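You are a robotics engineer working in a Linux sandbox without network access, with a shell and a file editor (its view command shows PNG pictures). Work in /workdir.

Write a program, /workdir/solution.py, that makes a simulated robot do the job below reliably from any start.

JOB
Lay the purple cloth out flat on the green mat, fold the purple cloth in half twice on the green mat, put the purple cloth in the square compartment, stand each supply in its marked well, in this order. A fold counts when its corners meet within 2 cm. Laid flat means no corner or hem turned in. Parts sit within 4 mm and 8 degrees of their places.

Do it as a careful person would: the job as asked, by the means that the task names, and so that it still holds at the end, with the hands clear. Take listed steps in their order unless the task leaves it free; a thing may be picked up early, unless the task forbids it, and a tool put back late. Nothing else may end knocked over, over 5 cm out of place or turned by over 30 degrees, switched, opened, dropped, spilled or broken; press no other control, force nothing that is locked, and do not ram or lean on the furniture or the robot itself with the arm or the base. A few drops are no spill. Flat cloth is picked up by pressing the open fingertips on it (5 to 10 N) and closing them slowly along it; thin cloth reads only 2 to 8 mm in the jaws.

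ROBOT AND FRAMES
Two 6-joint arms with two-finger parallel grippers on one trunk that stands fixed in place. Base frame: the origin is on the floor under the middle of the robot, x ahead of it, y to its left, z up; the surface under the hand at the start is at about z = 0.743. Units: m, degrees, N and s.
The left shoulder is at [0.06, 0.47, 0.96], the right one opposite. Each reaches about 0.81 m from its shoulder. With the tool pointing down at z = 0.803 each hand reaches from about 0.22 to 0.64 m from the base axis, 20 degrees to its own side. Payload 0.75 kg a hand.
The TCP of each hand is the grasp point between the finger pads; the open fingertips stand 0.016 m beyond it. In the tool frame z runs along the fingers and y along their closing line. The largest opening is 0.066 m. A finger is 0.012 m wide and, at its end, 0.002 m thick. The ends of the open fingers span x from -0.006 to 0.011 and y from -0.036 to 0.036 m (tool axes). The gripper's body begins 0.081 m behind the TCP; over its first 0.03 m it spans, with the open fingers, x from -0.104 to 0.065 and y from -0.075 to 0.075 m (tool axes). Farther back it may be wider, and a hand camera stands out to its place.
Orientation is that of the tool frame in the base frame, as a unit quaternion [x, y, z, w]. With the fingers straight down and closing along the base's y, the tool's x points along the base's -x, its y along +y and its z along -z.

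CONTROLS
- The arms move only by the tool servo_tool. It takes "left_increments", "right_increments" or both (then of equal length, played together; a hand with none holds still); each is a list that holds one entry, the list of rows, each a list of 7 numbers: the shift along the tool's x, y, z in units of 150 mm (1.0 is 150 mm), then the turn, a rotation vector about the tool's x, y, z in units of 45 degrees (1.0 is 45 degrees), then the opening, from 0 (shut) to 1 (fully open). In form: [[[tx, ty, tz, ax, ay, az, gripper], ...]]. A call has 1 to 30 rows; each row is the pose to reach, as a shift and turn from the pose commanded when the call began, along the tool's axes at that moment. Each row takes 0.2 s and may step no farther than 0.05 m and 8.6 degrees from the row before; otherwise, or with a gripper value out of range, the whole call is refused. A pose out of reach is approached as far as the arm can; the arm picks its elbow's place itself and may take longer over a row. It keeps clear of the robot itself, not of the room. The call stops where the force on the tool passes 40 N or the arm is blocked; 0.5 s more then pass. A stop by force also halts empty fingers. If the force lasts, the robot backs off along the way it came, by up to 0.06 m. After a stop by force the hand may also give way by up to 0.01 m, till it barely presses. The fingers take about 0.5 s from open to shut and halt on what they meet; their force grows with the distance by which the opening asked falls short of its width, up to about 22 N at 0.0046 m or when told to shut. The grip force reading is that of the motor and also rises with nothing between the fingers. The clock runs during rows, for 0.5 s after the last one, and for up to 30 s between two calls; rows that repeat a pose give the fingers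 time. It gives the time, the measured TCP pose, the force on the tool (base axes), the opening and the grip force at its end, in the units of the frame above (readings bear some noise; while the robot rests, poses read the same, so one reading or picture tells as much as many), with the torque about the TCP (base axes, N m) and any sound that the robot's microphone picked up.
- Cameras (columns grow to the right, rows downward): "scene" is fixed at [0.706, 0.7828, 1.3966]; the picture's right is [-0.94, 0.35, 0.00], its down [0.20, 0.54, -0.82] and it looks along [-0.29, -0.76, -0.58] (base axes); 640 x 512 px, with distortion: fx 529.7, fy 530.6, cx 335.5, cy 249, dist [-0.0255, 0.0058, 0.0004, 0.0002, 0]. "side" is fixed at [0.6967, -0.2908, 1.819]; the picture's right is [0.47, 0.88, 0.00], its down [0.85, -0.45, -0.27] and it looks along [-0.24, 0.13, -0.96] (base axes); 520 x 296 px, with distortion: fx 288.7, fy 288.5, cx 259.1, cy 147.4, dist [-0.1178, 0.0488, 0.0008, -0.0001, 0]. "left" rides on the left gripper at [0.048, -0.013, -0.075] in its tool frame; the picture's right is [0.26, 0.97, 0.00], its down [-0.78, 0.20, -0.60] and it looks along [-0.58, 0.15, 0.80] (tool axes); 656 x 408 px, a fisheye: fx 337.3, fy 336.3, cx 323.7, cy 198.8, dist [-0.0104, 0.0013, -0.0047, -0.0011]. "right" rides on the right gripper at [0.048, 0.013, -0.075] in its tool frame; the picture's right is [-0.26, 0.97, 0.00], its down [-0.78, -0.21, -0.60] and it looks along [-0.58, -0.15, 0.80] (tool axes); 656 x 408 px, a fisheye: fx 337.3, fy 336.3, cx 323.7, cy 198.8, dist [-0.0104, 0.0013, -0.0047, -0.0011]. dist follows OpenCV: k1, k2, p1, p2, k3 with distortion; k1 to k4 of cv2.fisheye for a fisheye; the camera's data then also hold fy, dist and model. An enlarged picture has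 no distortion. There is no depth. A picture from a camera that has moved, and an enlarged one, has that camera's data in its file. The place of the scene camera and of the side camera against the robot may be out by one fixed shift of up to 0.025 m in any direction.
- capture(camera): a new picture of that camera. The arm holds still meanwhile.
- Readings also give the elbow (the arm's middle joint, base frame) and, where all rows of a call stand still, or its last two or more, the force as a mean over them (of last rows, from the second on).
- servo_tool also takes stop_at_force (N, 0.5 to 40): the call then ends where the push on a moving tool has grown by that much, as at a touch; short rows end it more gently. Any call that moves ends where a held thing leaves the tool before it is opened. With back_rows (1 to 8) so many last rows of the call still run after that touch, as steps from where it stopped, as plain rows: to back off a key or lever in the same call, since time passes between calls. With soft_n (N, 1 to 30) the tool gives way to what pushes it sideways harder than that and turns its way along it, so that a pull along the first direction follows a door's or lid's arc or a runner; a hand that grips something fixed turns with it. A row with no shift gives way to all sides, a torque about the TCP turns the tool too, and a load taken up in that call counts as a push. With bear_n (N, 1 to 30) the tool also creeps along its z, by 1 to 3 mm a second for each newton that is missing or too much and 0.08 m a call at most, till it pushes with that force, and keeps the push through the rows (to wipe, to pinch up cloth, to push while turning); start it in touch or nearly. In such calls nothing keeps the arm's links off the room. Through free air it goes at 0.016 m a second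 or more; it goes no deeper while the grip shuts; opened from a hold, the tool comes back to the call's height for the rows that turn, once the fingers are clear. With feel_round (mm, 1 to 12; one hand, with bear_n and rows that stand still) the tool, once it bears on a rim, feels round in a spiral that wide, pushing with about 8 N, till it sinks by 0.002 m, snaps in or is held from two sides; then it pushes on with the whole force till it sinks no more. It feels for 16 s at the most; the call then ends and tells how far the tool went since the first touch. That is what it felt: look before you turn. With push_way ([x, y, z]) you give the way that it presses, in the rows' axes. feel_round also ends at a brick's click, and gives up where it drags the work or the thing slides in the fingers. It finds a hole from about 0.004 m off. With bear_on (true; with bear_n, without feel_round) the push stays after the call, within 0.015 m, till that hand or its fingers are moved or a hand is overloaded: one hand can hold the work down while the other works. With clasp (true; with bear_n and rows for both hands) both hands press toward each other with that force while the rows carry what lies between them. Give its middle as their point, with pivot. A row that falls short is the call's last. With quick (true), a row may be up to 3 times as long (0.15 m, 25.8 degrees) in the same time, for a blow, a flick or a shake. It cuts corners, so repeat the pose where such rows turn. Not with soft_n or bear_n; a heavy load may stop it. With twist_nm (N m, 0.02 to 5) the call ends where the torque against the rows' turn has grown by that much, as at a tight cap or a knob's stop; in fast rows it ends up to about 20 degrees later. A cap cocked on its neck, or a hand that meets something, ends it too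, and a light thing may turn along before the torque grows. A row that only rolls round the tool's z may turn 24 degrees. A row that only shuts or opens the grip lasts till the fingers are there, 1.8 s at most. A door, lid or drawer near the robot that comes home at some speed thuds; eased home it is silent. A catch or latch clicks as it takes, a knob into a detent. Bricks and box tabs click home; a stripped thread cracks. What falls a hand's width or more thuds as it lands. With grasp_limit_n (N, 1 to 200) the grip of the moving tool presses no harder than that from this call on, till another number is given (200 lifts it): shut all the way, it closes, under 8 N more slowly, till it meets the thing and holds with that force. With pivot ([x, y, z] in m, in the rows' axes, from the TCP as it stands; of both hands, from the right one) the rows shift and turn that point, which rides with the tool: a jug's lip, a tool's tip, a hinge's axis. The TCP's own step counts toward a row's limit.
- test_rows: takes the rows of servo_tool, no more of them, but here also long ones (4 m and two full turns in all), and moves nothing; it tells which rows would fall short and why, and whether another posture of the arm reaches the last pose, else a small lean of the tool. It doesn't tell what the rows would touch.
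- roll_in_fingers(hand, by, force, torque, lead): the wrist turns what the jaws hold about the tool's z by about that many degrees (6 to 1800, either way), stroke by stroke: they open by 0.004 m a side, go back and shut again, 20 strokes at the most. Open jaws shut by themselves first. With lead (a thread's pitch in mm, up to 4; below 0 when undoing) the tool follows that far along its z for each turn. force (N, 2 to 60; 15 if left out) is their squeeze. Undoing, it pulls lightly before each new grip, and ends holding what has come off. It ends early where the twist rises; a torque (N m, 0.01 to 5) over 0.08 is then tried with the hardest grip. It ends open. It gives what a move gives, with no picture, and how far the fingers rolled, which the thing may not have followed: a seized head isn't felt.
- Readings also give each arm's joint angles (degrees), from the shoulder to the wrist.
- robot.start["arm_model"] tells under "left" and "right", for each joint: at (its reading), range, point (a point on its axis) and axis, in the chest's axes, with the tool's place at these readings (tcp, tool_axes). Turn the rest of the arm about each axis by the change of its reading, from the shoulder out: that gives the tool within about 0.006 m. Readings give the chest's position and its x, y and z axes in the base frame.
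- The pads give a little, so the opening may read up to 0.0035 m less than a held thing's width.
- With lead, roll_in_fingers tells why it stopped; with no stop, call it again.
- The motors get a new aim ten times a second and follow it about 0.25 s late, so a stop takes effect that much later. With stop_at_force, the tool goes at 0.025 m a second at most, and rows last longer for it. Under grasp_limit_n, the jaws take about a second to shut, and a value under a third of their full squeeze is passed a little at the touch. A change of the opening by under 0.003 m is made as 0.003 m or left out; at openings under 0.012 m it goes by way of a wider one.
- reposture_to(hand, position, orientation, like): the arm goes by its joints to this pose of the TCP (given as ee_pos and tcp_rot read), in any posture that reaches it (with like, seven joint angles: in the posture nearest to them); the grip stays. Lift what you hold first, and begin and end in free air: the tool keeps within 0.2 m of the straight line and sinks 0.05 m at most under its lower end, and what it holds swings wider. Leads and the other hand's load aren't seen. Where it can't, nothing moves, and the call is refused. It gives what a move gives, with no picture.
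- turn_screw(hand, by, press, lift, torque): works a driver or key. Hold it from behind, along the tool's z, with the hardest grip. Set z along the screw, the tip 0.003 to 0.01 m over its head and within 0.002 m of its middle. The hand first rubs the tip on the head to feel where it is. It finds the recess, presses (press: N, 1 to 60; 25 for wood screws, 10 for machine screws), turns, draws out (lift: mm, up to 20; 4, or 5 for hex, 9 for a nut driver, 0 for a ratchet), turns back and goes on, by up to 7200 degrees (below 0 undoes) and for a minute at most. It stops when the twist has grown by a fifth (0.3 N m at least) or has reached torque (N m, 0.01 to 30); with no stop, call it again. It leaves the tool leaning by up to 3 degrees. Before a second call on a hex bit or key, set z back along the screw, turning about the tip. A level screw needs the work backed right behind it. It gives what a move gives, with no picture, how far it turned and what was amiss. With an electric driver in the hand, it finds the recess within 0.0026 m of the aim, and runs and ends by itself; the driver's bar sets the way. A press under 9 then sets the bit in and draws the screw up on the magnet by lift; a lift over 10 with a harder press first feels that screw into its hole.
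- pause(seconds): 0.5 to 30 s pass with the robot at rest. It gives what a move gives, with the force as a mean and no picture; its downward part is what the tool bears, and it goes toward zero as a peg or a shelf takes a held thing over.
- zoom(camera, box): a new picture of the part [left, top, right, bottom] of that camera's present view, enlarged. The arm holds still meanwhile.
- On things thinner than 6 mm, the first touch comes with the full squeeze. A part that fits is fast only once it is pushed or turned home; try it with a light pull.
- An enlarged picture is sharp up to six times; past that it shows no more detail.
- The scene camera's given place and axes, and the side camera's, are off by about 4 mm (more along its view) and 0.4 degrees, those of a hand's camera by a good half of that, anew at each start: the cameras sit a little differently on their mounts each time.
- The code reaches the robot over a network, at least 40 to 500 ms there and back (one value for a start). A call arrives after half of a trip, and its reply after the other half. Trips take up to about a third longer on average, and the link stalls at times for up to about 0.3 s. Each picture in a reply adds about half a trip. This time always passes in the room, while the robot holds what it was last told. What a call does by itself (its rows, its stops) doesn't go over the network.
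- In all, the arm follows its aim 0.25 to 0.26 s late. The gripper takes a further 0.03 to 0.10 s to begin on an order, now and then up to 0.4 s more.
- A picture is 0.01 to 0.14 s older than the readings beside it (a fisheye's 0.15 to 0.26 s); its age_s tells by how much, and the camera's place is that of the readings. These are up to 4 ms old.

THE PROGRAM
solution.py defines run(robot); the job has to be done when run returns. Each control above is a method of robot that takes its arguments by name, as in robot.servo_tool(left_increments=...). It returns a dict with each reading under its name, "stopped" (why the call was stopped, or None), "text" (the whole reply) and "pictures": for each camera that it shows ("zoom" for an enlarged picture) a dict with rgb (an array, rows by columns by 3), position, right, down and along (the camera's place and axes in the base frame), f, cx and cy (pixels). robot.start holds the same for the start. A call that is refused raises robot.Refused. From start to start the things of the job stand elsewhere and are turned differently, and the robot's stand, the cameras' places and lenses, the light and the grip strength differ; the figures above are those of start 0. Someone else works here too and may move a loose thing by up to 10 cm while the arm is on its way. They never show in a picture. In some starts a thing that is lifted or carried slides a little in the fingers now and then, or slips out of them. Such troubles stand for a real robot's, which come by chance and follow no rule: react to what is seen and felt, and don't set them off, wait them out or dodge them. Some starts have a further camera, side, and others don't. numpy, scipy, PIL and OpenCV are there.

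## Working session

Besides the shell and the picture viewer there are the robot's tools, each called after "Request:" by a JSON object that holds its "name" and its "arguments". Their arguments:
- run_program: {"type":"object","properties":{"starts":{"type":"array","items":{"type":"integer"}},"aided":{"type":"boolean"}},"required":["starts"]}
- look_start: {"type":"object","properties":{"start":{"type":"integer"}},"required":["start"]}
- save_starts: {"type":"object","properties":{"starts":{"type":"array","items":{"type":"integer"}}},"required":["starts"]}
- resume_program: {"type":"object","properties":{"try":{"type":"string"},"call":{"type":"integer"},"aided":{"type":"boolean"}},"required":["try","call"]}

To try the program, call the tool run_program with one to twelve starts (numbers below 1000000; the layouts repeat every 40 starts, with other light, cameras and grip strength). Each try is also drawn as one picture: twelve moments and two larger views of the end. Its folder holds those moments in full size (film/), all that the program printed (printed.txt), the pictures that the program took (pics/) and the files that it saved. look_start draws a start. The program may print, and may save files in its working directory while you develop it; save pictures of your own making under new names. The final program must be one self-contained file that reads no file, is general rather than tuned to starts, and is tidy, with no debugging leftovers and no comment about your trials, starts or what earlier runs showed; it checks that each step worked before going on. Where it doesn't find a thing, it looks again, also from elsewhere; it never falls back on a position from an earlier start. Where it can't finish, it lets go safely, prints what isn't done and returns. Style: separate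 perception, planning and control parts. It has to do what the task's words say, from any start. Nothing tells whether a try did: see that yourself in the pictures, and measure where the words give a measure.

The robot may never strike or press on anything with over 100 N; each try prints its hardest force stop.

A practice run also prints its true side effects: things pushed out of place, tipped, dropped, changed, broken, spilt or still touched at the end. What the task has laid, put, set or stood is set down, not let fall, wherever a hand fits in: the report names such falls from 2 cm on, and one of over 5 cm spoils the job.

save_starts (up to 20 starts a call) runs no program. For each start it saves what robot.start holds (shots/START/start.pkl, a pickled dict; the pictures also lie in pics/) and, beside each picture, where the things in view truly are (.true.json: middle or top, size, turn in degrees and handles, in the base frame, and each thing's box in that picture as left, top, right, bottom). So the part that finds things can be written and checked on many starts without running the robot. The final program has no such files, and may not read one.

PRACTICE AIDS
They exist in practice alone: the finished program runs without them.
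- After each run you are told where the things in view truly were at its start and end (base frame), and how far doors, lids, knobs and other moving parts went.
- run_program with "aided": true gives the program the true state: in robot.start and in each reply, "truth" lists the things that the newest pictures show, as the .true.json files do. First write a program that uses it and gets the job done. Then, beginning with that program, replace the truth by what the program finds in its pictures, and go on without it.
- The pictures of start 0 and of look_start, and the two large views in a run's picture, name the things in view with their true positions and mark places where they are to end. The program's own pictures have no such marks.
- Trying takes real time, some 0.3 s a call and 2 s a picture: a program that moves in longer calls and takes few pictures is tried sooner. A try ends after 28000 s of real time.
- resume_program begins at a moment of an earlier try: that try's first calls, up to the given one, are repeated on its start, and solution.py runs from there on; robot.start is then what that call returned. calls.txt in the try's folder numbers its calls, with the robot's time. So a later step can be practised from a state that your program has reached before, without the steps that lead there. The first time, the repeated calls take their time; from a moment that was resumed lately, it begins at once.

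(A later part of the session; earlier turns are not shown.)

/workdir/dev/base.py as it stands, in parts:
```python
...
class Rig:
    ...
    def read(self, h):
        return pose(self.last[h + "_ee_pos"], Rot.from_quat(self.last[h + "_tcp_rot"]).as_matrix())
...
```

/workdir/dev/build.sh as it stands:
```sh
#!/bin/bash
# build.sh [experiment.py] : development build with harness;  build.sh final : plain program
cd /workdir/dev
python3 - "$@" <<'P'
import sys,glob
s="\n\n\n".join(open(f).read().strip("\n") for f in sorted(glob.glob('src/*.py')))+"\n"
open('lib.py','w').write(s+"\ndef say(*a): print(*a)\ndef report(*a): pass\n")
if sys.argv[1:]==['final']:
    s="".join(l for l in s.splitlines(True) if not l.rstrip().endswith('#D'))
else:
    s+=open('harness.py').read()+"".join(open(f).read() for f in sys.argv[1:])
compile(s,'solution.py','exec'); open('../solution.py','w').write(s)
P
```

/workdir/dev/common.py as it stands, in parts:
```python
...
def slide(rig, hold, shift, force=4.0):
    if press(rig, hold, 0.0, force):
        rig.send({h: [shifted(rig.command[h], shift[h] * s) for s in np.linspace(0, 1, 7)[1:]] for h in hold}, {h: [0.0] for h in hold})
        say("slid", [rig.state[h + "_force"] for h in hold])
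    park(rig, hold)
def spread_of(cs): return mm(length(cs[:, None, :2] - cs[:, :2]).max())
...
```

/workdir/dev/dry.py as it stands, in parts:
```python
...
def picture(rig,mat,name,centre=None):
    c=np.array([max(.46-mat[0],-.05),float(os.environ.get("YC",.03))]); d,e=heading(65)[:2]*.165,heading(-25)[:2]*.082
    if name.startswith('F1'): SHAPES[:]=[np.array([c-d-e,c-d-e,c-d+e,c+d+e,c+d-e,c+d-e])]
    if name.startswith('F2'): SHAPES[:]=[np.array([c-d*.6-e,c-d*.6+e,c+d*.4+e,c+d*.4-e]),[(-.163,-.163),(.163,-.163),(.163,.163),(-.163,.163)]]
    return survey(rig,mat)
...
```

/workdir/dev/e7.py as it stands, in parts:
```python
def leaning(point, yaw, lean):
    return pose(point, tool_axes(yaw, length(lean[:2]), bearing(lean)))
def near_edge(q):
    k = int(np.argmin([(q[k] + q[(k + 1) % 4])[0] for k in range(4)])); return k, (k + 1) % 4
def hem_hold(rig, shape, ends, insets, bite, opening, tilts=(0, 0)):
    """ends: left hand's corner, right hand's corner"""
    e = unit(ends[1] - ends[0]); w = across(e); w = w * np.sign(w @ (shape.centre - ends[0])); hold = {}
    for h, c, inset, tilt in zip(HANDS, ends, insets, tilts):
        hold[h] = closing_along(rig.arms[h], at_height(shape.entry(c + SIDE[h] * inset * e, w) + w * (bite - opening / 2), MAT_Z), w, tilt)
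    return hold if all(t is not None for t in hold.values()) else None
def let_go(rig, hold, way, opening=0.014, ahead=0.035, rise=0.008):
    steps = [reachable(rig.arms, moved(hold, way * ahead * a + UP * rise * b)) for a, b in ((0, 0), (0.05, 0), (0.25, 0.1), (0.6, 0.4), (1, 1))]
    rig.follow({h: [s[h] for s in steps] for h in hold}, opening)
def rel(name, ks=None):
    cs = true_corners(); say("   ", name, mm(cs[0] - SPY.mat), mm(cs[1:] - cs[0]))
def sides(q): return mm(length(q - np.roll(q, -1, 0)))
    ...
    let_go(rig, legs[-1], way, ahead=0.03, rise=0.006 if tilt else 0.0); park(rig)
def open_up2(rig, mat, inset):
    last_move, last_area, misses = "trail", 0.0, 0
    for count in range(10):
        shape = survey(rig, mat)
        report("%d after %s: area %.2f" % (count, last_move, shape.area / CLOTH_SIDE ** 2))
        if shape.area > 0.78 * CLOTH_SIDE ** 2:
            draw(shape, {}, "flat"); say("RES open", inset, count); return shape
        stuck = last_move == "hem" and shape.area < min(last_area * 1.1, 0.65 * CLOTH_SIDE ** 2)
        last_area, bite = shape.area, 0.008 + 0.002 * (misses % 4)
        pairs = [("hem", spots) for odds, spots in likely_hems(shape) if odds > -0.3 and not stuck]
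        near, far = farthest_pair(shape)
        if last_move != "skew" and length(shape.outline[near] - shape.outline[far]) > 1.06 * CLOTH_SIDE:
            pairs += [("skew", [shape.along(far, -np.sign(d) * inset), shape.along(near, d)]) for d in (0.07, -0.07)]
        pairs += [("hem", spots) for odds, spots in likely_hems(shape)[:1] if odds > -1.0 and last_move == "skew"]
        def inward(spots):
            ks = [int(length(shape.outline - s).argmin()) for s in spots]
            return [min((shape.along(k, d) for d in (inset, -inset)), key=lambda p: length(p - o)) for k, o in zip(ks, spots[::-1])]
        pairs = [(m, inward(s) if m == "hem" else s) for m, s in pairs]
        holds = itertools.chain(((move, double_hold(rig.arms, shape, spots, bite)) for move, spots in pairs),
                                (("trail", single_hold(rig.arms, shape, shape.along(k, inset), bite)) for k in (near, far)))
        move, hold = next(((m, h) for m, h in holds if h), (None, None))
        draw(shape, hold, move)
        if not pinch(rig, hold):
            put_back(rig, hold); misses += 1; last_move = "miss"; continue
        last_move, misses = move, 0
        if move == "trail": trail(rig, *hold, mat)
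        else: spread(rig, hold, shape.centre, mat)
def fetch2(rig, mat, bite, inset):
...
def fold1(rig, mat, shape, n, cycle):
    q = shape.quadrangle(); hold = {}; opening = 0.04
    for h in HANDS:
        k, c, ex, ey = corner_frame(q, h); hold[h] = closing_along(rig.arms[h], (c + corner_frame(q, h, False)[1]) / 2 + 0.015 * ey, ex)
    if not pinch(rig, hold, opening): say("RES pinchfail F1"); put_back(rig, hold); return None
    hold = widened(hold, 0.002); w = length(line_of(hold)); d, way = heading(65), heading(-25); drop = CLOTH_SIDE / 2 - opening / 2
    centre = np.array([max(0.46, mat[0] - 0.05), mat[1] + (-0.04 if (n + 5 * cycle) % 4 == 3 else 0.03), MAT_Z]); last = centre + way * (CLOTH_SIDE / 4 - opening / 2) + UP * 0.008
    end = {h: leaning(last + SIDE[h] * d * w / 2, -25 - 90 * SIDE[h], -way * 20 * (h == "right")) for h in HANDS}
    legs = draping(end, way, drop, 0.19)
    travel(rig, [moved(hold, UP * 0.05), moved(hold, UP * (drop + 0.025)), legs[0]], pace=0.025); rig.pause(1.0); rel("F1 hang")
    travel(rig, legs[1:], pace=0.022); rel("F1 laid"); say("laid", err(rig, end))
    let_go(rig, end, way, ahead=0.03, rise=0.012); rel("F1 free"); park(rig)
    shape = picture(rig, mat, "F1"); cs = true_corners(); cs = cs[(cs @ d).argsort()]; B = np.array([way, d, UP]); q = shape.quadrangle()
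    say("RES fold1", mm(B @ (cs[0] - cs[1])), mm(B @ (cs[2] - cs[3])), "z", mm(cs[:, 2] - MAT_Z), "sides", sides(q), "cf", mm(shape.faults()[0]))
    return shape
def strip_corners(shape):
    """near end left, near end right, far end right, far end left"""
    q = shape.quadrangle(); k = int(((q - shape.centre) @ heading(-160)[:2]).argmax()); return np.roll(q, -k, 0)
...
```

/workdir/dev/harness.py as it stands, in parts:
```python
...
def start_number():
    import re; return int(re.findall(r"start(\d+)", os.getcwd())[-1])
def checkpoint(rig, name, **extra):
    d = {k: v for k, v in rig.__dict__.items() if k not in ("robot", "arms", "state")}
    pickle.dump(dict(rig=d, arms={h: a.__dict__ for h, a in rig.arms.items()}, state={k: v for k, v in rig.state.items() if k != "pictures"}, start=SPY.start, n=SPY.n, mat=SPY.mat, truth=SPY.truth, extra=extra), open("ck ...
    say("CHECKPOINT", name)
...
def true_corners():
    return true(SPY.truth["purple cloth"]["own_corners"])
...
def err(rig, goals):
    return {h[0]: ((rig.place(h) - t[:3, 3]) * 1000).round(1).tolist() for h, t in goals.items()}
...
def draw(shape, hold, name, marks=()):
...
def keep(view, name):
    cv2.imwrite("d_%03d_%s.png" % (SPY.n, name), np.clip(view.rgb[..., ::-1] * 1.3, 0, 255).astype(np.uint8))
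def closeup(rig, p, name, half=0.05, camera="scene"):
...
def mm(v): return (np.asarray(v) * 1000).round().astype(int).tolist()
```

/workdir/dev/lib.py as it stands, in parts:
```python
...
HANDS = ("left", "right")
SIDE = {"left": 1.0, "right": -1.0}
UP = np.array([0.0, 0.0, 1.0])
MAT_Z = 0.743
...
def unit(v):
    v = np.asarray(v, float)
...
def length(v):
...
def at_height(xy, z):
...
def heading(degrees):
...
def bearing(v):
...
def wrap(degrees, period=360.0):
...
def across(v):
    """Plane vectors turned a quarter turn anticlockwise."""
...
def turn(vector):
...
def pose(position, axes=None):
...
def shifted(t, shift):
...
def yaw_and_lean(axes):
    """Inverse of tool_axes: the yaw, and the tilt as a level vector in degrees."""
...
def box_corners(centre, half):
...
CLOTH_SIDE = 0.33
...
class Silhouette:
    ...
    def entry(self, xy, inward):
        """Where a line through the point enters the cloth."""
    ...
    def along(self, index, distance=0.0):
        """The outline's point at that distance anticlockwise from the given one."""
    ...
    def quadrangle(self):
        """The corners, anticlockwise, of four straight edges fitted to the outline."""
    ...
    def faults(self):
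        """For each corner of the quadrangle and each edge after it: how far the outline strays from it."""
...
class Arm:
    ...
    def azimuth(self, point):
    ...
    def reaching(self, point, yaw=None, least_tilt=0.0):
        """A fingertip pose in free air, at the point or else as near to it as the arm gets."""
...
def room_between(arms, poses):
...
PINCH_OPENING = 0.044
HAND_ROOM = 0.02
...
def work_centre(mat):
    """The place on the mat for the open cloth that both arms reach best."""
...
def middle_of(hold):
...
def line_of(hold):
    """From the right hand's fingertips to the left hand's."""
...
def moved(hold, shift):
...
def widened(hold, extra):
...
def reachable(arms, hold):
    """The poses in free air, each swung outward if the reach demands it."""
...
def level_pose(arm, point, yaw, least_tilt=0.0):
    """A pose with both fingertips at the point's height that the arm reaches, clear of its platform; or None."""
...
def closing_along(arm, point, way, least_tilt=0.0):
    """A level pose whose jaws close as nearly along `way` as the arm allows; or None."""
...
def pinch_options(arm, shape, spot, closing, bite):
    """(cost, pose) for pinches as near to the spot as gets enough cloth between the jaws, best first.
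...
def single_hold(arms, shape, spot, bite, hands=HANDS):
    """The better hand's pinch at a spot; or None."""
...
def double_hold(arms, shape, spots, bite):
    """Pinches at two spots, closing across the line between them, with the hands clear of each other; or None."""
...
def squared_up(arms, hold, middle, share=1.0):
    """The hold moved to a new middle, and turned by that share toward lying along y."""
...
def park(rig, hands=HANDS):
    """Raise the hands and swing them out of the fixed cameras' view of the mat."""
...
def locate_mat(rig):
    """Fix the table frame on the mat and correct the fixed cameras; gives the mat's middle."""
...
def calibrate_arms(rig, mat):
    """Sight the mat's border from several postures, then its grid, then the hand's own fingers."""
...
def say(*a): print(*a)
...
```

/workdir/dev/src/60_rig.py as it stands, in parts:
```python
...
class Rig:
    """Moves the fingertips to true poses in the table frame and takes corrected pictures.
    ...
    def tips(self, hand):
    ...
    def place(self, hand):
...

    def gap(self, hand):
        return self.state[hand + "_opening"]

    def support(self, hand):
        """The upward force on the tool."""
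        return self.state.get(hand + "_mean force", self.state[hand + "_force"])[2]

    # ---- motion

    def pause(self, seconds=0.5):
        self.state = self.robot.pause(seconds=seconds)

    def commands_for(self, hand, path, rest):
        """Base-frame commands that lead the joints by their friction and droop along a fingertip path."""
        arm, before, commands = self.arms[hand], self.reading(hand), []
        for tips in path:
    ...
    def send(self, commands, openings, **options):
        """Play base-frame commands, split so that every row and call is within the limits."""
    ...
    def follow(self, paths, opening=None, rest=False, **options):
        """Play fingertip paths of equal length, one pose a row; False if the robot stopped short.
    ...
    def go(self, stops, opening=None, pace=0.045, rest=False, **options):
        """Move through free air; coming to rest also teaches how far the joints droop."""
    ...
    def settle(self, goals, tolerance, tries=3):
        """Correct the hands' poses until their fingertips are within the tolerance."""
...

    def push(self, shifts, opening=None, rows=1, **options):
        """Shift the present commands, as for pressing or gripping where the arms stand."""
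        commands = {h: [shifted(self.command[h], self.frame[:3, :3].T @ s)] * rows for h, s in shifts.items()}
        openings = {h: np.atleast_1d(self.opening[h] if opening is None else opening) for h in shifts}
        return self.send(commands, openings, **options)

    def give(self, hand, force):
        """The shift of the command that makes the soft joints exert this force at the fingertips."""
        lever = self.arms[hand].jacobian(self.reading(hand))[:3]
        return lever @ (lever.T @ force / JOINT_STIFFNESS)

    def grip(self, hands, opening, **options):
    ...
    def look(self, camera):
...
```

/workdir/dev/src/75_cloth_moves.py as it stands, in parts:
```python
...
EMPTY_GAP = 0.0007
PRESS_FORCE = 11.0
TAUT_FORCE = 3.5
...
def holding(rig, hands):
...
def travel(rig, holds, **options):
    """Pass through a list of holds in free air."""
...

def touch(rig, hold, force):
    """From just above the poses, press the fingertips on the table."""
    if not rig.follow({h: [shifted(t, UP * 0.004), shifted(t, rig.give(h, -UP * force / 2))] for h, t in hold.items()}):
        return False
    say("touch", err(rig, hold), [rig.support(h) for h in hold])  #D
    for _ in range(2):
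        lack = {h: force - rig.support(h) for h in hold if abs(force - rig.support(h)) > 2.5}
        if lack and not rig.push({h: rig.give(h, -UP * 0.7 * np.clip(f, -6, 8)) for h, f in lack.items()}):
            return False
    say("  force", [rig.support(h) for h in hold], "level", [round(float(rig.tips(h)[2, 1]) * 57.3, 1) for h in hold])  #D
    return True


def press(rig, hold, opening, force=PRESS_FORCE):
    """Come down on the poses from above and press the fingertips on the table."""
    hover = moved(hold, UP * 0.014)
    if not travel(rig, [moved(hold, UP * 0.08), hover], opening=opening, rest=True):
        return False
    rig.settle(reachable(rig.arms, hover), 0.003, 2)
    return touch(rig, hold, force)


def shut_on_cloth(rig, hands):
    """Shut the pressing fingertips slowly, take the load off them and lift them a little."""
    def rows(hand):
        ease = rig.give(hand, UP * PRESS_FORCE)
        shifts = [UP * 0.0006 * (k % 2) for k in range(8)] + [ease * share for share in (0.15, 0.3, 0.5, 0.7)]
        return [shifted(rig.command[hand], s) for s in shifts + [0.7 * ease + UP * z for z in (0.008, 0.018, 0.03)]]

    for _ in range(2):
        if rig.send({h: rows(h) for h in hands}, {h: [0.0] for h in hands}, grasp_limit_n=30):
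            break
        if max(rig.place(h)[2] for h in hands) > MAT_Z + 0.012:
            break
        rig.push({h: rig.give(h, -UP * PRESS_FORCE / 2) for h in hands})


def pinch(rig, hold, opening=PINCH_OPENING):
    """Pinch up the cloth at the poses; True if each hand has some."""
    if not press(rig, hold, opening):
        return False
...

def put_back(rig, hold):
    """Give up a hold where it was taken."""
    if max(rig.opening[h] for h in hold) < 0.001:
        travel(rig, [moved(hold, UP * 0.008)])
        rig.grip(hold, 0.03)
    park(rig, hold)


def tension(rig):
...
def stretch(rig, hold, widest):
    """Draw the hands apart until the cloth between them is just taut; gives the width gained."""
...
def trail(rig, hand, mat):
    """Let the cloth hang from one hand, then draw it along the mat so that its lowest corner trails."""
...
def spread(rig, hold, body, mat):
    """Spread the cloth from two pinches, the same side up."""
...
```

```bash
cd /workdir/dev; python3 - <<'E'
p='src/75_cloth_moves.py'; s=open(p).read()
s=s.replace("PRESS_FORCE = 11.0","PRESS_FORCE = 9.0\nGATHERED_GAP = 0.010")
a=s.index('def touch('); b=s.index('def put_back(')
s=s[:a]+'''def touch(rig, hold, force):
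    """From just above the poses, press the fingertips on the table."""
    if not rig.follow({h: [shifted(t, UP * 0.004), shifted(t, rig.give(h, -UP * force / 2))] for h, t in hold.items()}):
        return False
    say("touch", err(rig, hold), [rig.force(h).round(1) for h in hold])  #D
    for _ in range(2):
        excess = {h: rig.force(h) - UP * force for h in hold}
        shifts = {h: rig.give(h, 0.6 * np.clip(f, -7, 7)) for h, f in excess.items() if length(f / [4, 4, 2]) > 1}
        if shifts and not rig.push(shifts):
            return False
    say("  force", err(rig, hold), [rig.force(h).round(1) for h in hold], "level", [round(float(rig.tips(h)[2, 1]) * 57.3, 1) for h in hold])  #D
    return True


def press(rig, hold, opening, force=PRESS_FORCE):
    """Come down on the poses from above and press the fingertips on the table."""
    hover = moved(hold, UP * 0.014)
    if not travel(rig, [moved(hold, UP * 0.08), hover], opening=opening, rest=True):
        return False
    rig.settle(reachable(rig.arms, hover), 0.002, 2)
    return touch(rig, hold, force)


def shut_on_cloth(rig, hands, inward=None):
    """Gather the cloth with the pressing fingertips, then ease them as they shut and lift them a little.

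    With an `inward` way, the finger on that side stays where it is and the other one sweeps up to it.
    """
    opening = max(rig.opening[h] for h in hands)
    widths = np.linspace(opening, GATHERED_GAP, 7)[1:]
    way = np.zeros(3) if inward is None else inward
    rig.push_along({h: [way * (opening - w) / 2 + rig.give(h, 2 * way) + UP * 0.0005 * (k % 2)
                        for k, w in enumerate(widths)] for h in hands}, widths)
    say("  gathered", [(mm(rig.place(h)), rig.force(h).round(1), rig.gap(h)) for h in hands])  #D
    rig.push_along({h: [way * 0.003 + rig.give(h, UP * PRESS_FORCE * ease - 2 * way * ease) + UP * z for ease, z in
                        ((0.4, 0), (0.6, 0), (0.7, 0), (1, 0), (1, 0.004), (1, 0.012), (1, 0.026))] for h in hands},
                   [GATHERED_GAP, 0.0])


def pinch(rig, hold, opening=PINCH_OPENING, inward=None):
    """Pinch up the cloth at the poses; True if each hand has some."""
    if not press(rig, hold, opening):
        return False
    shut_on_cloth(rig, hold, inward)
    say("pinched", [(rig.gap(h), round(yaw_and_lean(t[:3, :3])[0]), round(length(yaw_and_lean(t[:3, :3])[1]))) for h, t in hold.items()])  #D
    return holding(rig, hold)


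'''+s[b:]
open(p,'w').write(s)
p='src/60_rig.py'; s=open(p).read()
a=s.index('    def support('); b=s.index('    # ---- motion')
s=s[:a]+'''    def force(self, hand):
        return self.frame[:3, :3] @ self.state.get(hand + "_mean force", self.state[hand + "_force"])

'''+s[b:]
a=s.index('    def push('); b=s.index('    def give(')
s=s[:a]+'''    def push_along(self, shifts, opening=None, **options):
        """Play shifts from the present commands, one a row, as for pressing or gripping where the arms stand."""
        commands = {h: [shifted(self.command[h], s @ self.frame[:3, :3]) for s in rows] for h, rows in shifts.items()}
        openings = {h: np.atleast_1d(self.opening[h] if opening is None else opening) for h in shifts}
        return self.send(commands, openings, **options)

    def push(self, shifts, opening=None, rows=1, **options):
        return self.push_along({h: [shift] * rows for h, shift in shifts.items()}, opening, **options)

'''+s[b:]
open(p,'w').write(s)
s=open('e7.py').read()
def cut(s,name):
    a=s.index('def '+name+'('); b=s.find('\ndef ',a+1); return s[a:b+1]
out=''.join(cut(s,n) for n in 'leaning near_edge hem_hold let_go rel sides open_up2 fetch2 chew pat fold1 strip_corners'.split())
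out=out.replace("mat[1] + (-0.04 if (n + 5 * cycle) % 4 == 3 else 0.03)","mat[1] + 0.03")
out=out.replace("def open_up2(rig, mat, inset):","def open_up2(rig, mat, inset, kind):").replace('say("RES open", inset, count)','say("RES open", kind, count)')
out=out.replace("((move, double_hold(rig.arms, shape, spots, bite)) for move, spots in pairs)","((move, (pleat_hold if kind == 'Y' else double_hold)(rig.arms, shape, spots, bite)) for move, spots in pairs)")
out=out.replace("        if not pinch(rig, hold):\n            put_back(rig, hold); misses","        if not pinch(rig, hold, 0.036 if kind == 'Y' and len(hold) == 2 else PINCH_OPENING):\n            put_back(rig, hold); misses")
out=out.replace("    return hold if all(t is not None for t in hold.values()) else None","    return hold if all(t is not None for t in hold.values()) and room_between(rig.arms, hold) > 0.012 else None")
out=out.replace("for h in hold}, opening)\n","for h in hold}, [opening] * 4 + [opening + 0.012])\n")
open('common2.py','w').write(out)
E
cat > e8.py <<'E'
def pleat_hold(arms, shape, spots, bite):
    spots = sorted(spots, key=lambda spot: -spot[1]); options = []
    for h, spot in zip(HANDS, spots):
        k = int(length(shape.outline - spot).argmin()); options.append(pinch_options(arms[h], shape, spot, bearing(shape.along(k, 0.016) - shape.along(k, -0.016)), bite + 0.002))
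    for pair in sorted(itertools.product(*options), key=lambda pair: pair[0][0] + pair[1][0]):
        hold = {h: tips for h, (_, tips) in zip(HANDS, pair)}
        if room_between(arms, hold) > HAND_ROOM + 0.01: return hold
def judge(rig, mat, tag):
    shape = picture(rig, mat, tag); q = shape.quadrangle(); a, b = near_edge(q); cf, ef = (np.roll(f, -a) for f in shape.faults()); q = np.roll(q, -a, 0)
    cs = true_corners(); order = [int(length(cs[:, :2] - c).argmin()) for c in q]; shape.q, shape.cf, shape.ef = q, cf, ef
    say("RES", tag, "cf", mm(cf), "ef", mm(ef), "z", mm(cs[order, 2] - MAT_Z), "sides", sides(q), "true", sides(cs[order, :2]), SPY.truth["purple cloth"]["lies_open"]); return shape
def side_hold(rig, shape, a):
    q = shape.q; hold = {}
    for h, (n, f) in zip(HANDS, ((0, 3), (1, 2))):
        e = unit(q[f] - q[n]); w = -SIDE[h] * across(e); hold[h] = closing_along(rig.arms[h], at_height(shape.entry(q[n] + a * e, w) + 0.013 * w, MAT_Z), e)
    return hold if all(t is not None for t in hold.values()) and room_between(rig.arms, hold) > 0.02 else None
def flap_spread(rig, hold, mat, a, opening, back):
    drop, flap, way = CLOTH_SIDE - a - opening / 2, a - opening / 2, heading(180); centre = work_centre(mat)
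    first = np.array([min(centre[0] + 0.29, 0.75), centre[1], MAT_Z + drop + 0.04]); start = middle_of(hold) + UP * 0.08
    rise = [squared_up(rig.arms, hold, start + share * (first - start), share) for share in (0.5, 1.0)]
    travel(rig, [moved(hold, UP * 0.08)] + rise)
    top = widened(rise[-1], stretch(rig, rise[-1], CLOTH_SIDE - 0.015)); xt = first[0] - drop - 0.06
    at = lambda x, z: moved(top, np.array([x, first[1], MAT_Z + z]) - first)
    travel(rig, [at(first[0] - 0.02, drop), at(first[0] - 0.09, 0.82 * drop), at(xt + 0.03, flap + 0.025), at(xt, flap + 0.015), at(xt, flap), at(xt + back * 0.4, flap * 0.7), at(xt + back * 0.8, flap * 0.35), at(xt + back, 0.006)])
    say("laid", round(tension(rig), 1), [rig.gap(h) for h in hold]); rig.grip(hold, [0.03] * 2)
    for h in HANDS: keep(rig.look(h), "G")
    park(rig)
def drag_near(rig, mat, shape):
    q = shape.q; target = box_corners(work_centre(mat), CLOTH_SIDE / 2 - 0.02); hold, shift = {}, {}; ps = {}
    for h, (n, f, o) in zip(HANDS, ((0, 3, 1), (1, 2, 0))):
        ex, ey = unit(q[f] - q[n]), unit(q[o] - q[n]); ps[h] = at_height(shape.entry(q[n] + 0.024 * ey, ex) + 0.014 * ex, MAT_Z); hold[h] = level_pose(rig.arms[h], ps[h], -10 * SIDE[h])
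        if hold[h] is None: return
    w = min(length(ps["left"] - ps["right"]) + 0.006, CLOTH_SIDE - 0.03); c = work_centre(mat)
    slide(rig, hold, {h: np.array([c[0] - CLOTH_SIDE / 2 + 0.012, c[1] + SIDE[h] * w / 2, MAT_Z]) - ps[h] for h in HANDS}, 5.0)
def smooth_corner(rig, shape, k):
    q = shape.q; h = "left" if k in (0, 3) else "right"; c = at_height(q[k], MAT_Z); w = unit(at_height(shape.centre - q[k], 0)); arm = rig.arms[h]
    P = lambda s, z: arm.reaching(c + w * s + UP * z, arm.azimuth(c) + wrap(bearing(w) + 90 - arm.azimuth(c), 180.0))
    rig.go({h: [P(0.05, 0.08), P(0.05, 0.005)]}, opening=0.0, rest=True); rig.settle({h: P(0.05, 0.005)}, 0.001, 1)
    for s in (0.022, 0.009):
        rig.go({h: [P(s, 0.005)]}, pace=0.008); touch(rig, {h: P(s, 0)}, 4.0); rig.go({h: [P(s, 0.005)]})
    park(rig, [h])
def flatten(rig, mat, shape, n, cycle, kind):
    shape = judge(rig, mat, "opened")
    for attempt in range(4):
        a, back = ((0.055, 0.03), (0.07, 0.045))[(n // 2 + cycle + attempt) % 2]; hold = side_hold(rig, shape, a)
        if hold is None or length(line_of(hold)) < CLOTH_SIDE - 0.026 - 0.008:
            q = shape.q; ends = q[[0, 1]] if max(shape.cf[:2]) + max(0, 0.33 - length(q[0] - q[1])) < max(shape.cf[2:]) + max(0, 0.33 - length(q[2] - q[3])) + 0.01 else q[[3, 2]]
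            spots = [shape.outline[length(shape.outline - (c + 0.03 * unit(o - c))).argmin()] for c, o in zip(ends, ends[::-1])]
            hold = (pleat_hold if kind == "Y" else double_hold)(rig.arms, shape, spots, 0.008)
            if hold is None: return None
            draw(shape, hold, "plan")
            if pinch(rig, hold, 0.036 if kind == "Y" else PINCH_OPENING): spread(rig, hold, shape.centre, mat)
            else: put_back(rig, hold)
            shape = judge(rig, mat, "hem" + kind); continue
        draw(shape, hold, "plan")
        if not pinch(rig, hold, 0.034): say("RES pinchfail flap"); put_back(rig, hold); shape = judge(rig, mat, "miss"); continue
        flap_spread(rig, hold, mat, a, 0.034, back); shape = judge(rig, mat, "flap%d" % (a * 1000))
        drag_near(rig, mat, shape); shape = judge(rig, mat, "drag")
        if shape.area < 0.7 * CLOTH_SIDE ** 2: return None
        if min(sides(shape.q)) > 322:
            bad = np.flatnonzero(shape.cf > 0.0065)
            for k in bad: smooth_corner(rig, shape, k)
            if len(bad): shape = judge(rig, mat, "smooth")
            if shape.cf.max() < 0.011: return shape
    return shape if shape.cf.max() < 0.02 and min(sides(shape.q)) > 318 else None
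def fold2_carry(rig, mat, shape, inset, roll, bite):
    q = strip_corners(shape); d = at_height(unit(q[3] + q[2] - q[0] - q[1]), 0); e = np.cross(d, UP); opening = bite + 0.008; name = "%d_%d_%d" % (inset * 1000, roll, bite * 1000); tilt = 30
    hold = hem_hold(rig, shape, q[:2], (inset, 0.016), bite, opening, (34, 0))
    if hold is None: say("RES no room"); return None
    hold["left"] = pose(hold["left"][:3, 3], turn(e * math.radians(roll)) @ hold["left"][:3, :3])
    cs = true_corners(); held = (cs @ d).argsort()[:2]; lying = (cs @ d).argsort()[2:]; held = held[cs[held, 2].argsort()]; before = cs[lying].mean(0); B = np.array([e, d, UP])
    def state(tag):
        cs = true_corners(); m = at_height(cs[lying].mean(0), MAT_Z); say("RES   ", tag, "lying", mm((cs[lying] - m) @ B.T), "held", mm((cs[held] - m) @ B.T), "moved", mm(B @ (m - before))[:2], "spread", spread_of(cs))
    draw(shape, hold, "F2plan"); say("RES carry", name, mm((cs[held] - hold["left"][:3, 3] - d * opening / 2) @ B.T))
    ok = pinch(rig, hold, opening, d); say("RES    pinched", [rig.gap(h) for h in HANDS], mm((true_corners()[held] - rig.place("left")) @ B.T), "tip", mm(B @ (rig.place("left") - hold["left"][:3, 3] - d * opening / 2)))
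    if not ok: say("RES pinchfail F2"); put_back(rig, hold); return None
    hold = moved(hold, d * opening / 2); yaw = bearing(e)
    def posed(points, t): return {"left": leaning(points["left"], yaw, e * 32 - d * t), "right": leaning(points["right"], yaw, d * 0.0)}
    p0 = {h: t[:3, 3] for h, t in hold.items()}
    top = {h: p + d * 0.015 + UP * 0.115 for h, p in p0.items()}
    travel(rig, [moved(hold, UP * 0.05), posed(top, 0), posed({h: p + d * 0.05 - UP * 0.015 for h, p in top.items()}, 0)], pace=0.025); state("lifted"); keep(rig.look("left"), "C_up_" + name)
    before = true_corners()[lying].mean(0); w = length(line_of(hold))
    def goal():
        p = at_height(true_corners()[lying].mean(0), MAT_Z) + e * (inset - 0.008) - d * (bite - 0.008); return {"left": p, "right": p + e * w}
    g = goal(); travel(rig, [posed({h: p - d * 0.045 + UP * 0.06 for h, p in g.items()}, tilt), posed({h: p - d * 0.012 + UP * 0.028 for h, p in g.items()}, tilt)], pace=0.02, rest=True); state("near")
    keep(rig.look("left"), "C_near_" + name)
    end = reachable(rig.arms, posed({h: p + UP * 0.011 for h, p in goal().items()}, tilt))
    travel(rig, [end], pace=0.01, rest=True); state("laid")
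    rig.grip(["right"], [0.034] * 2); travel(rig, [{"right": shifted(end["right"], UP * 0.04)}]); state("right")
    let_go(rig, {"left": end["left"]}, d, opening=0.016, ahead=0.035, rise=0.008); state("free")
    park(rig); closeup(rig, true_corners().mean(0), "C_close_" + name, 0.06); return picture(rig, mat, "F2_c" + name)
def experiment(robot):
    rig = Rig(robot); park(rig); mat = SPY.mat = locate_mat(rig); calibrate_arms(rig, mat); park(rig); n = start_number(); kind = "XY"[n % 2]
    fetch2(rig, mat, 0.008, 0.035) or fetch2(rig, mat, 0.011, 0.035)
    for cycle in range(4):
        if time.time() - _T0 > 1300: break
        shape = open_up2(rig, mat, 0.03, kind); shape = shape and flatten(rig, mat, shape, n, cycle, kind); shape = shape and fold1(rig, mat, shape, n, cycle)
        if shape is None: continue
        checkpoint(rig, "fold1_%d" % cycle); v = n // 2 + cycle
        for again in range(2):
            done = fold2_carry(rig, mat, shape, 0.018, (0, 3)[v % 2], (0.024, 0.024, 0.03)[v % 3] + 0.004 * again)
            if done: break
            shape = picture(rig, mat, "miss")
        shape = done or shape
        if time.time() - _T0 > 1300: break
        q = strip_corners(shape); hold = single_hold(rig.arms, shape, q[3] + 0.05 * unit(q[0] - q[3]), 0.012, ["left"]); draw(shape, hold, "undo")
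        if pinch(rig, hold): trail(rig, "left", mat)
        else: put_back(rig, hold)
E
./build.sh common.py common2.py e8.py; for n in 0 1 5; do python3 dry.py $n 400 | grep -E "OVER|Error|File|RES" | cut -c1-120 | tail -9; echo; done
```

```text
[#304 487s r9] RES drag cf [1, 1, 1, 1] ef [2, 2, 2, 2] z [0, 0, 0, 0] sides [329, 330, 327, 329] true [326, 326, 326, 3
[#317 512s r10] RES fold1 [0, 0, 0] [0, 0, 0] z [0, 0, 0, 0] sides [167, 331, 166, 333] cf [1, 1, 1, 1]
[#317 512s r10] RES carry 18_3_24 [[-17, -21, 0], [-17, -21, 0]]
[#323 523s r10] RES    pinched [0.002, 0.002] [[-11, -23, -10], [-11, -23, -10]] tip [-6, 2, 10]
[#324 525s r10] RES    lifted lying [[0, 0, 0], [0, 0, 0]] held [[0, -330, 0], [0, -330, 0]] moved [0, 0] spread 330
[#326 529s r10] RES    near lying [[0, 0, 0], [0, 0, 0]] held [[0, -330, 0], [0, -330, 0]] moved [0, 0] spread 330
[#328 530s r10] RES    laid lying [[0, 0, 0], [0, 0, 0]] held [[0, -330, 0], [0, -330, 0]] moved [0, 0] spread 330
[#330 532s r10] RES    right lying [[0, 0, 0], [0, 0, 0]] held [[0, -330, 0], [0, -330, 0]] moved [0, 0] spread 330
[#331 534s r10] RES    free lying [[0, 0, 0], [0, 0, 0]] held [[0, -330, 0], [0, -330, 0]] moved [0, 0] spread 330

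[#304 494s r9] RES drag cf [1, 1, 2, 1] ef [2, 2, 2, 2] z [0, 0, 0, 0] sides [328, 328, 328, 330] true [326, 326, 326, 3
[#317 518s r9] RES fold1 [0, 0, 0] [0, 0, 0] z [0, 0, 0, 0] sides [163, 333, 164, 332] cf [1, 1, 1, 1]
[#317 518s r9] RES carry 18_3_24 [[-19, -22, 0], [-19, -22, 0]]
[#323 529s r9] RES    pinched [0.002, 0.002] [[-14, -22, -14], [-14, -22, -14]] tip [-5, 0, 14]
[#324 532s r9] RES    lifted lying [[0, 0, 0], [0, 0, 0]] held [[0, -330, 0], [0, -330, 0]] moved [0, 0] spread 330
[#326 535s r9] RES    near lying [[0, 0, 0], [0, 0, 0]] held [[0, -330, 0], [0, -330, 0]] moved [0, 0] spread 330
[#328 537s r9] RES    laid lying [[0, 0, 0], [0, 0, 0]] held [[0, -330, 0], [0, -330, 0]] moved [0, 0] spread 330
[#330 539s r9] RES    right lying [[0, 0, 0], [0, 0, 0]] held [[0, -330, 0], [0, -330, 0]] moved [0, 0] spread 330
[#331 540s r9] RES    free lying [[0, 0, 0], [0, 0, 0]] held [[0, -330, 0], [0, -330, 0]] moved [0, 0] spread 330

[#303 489s r8] RES drag cf [1, 1, 1, 1] ef [2, 3, 3, 3] z [0, 0, 0, 0] sides [329, 331, 325, 329] true [326, 326, 326, 3
[#316 514s r8] RES fold1 [0, 0, 0] [0, 0, 0] z [0, 0, 0, 0] sides [172, 337, 169, 337] cf [1, 2, 1, 2]
[#316 514s r8] RES carry 18_3_30 [[-14, -25, 0], [-14, -25, 0]]
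[#322 524s r8] RES    pinched [0.002, 0.002] [[-10, -26, -13], [-10, -26, -13]] tip [-4, 0, 13]
[#323 527s r8] RES    lifted lying [[0, 0, 0], [0, 0, 0]] held [[-2, -330, 0], [-2, -330, 0]] moved [0, 0] spread 330
[#325 530s r8] RES    near lying [[0, 0, 0], [0, 0, 0]] held [[-2, -330, 0], [-2, -330, 0]] moved [0, 0] spread 330
[#327 532s r8] RES    laid lying [[0, 0, 0], [0, 0, 0]] held [[-2, -330, 0], [-2, -330, 0]] moved [0, 0] spread 330
[#329 534s r8] RES    right lying [[0, 0, 0], [0, 0, 0]] held [[-2, -330, 0], [-2, -330, 0]] moved [0, 0] spread 330
[#330 535s r8] RES    free lying [[0, 0, 0], [0, 0, 0]] held [[-2, -330, 0], [-2, -330, 0]] moved [0, 0] spread 330
```

```bash
cd /workdir/dev; ls; ls src; wc -l src/*.py harness.py common.py common2.py e8.py; ls /workdir/runs | tail -3
```

```text
a1.py
a10.py
a11.py
a12.py
a2.py
a3.py
a4.py
a5.py
a6.py
a7.py
a8.py
a9.py
base.py
build.sh
cal.pkl
common.py
common2.py
dry.py
e1.py
e2.py
e3.py
e4.py
e5.py
e6.py
e7.py
e8.py
e_cal.py
fz.py
harness.py
lg.sh
lib.py
off.py
res.sh
seq.py
seq2.py
src
t1.py
t2.py
t3.py
tr.py
vm.py
10_geometry.py
20_view.py
30_cloth_view.py
40_arm.py
50_cloth_plan.py
60_rig.py
70_calibrate.py
75_cloth_moves.py
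  133 src/10_geometry.py
  250 src/20_view.py
  103 src/30_cloth_view.py
  143 src/40_arm.py
  145 src/50_cloth_plan.py
  196 src/60_rig.py
   77 src/70_calibrate.py
  188 src/75_cloth_moves.py
   88 harness.py
   30 common.py
   78 common2.py
  108 e8.py
 1539 total
013_start7
013_start8
013_start9
```

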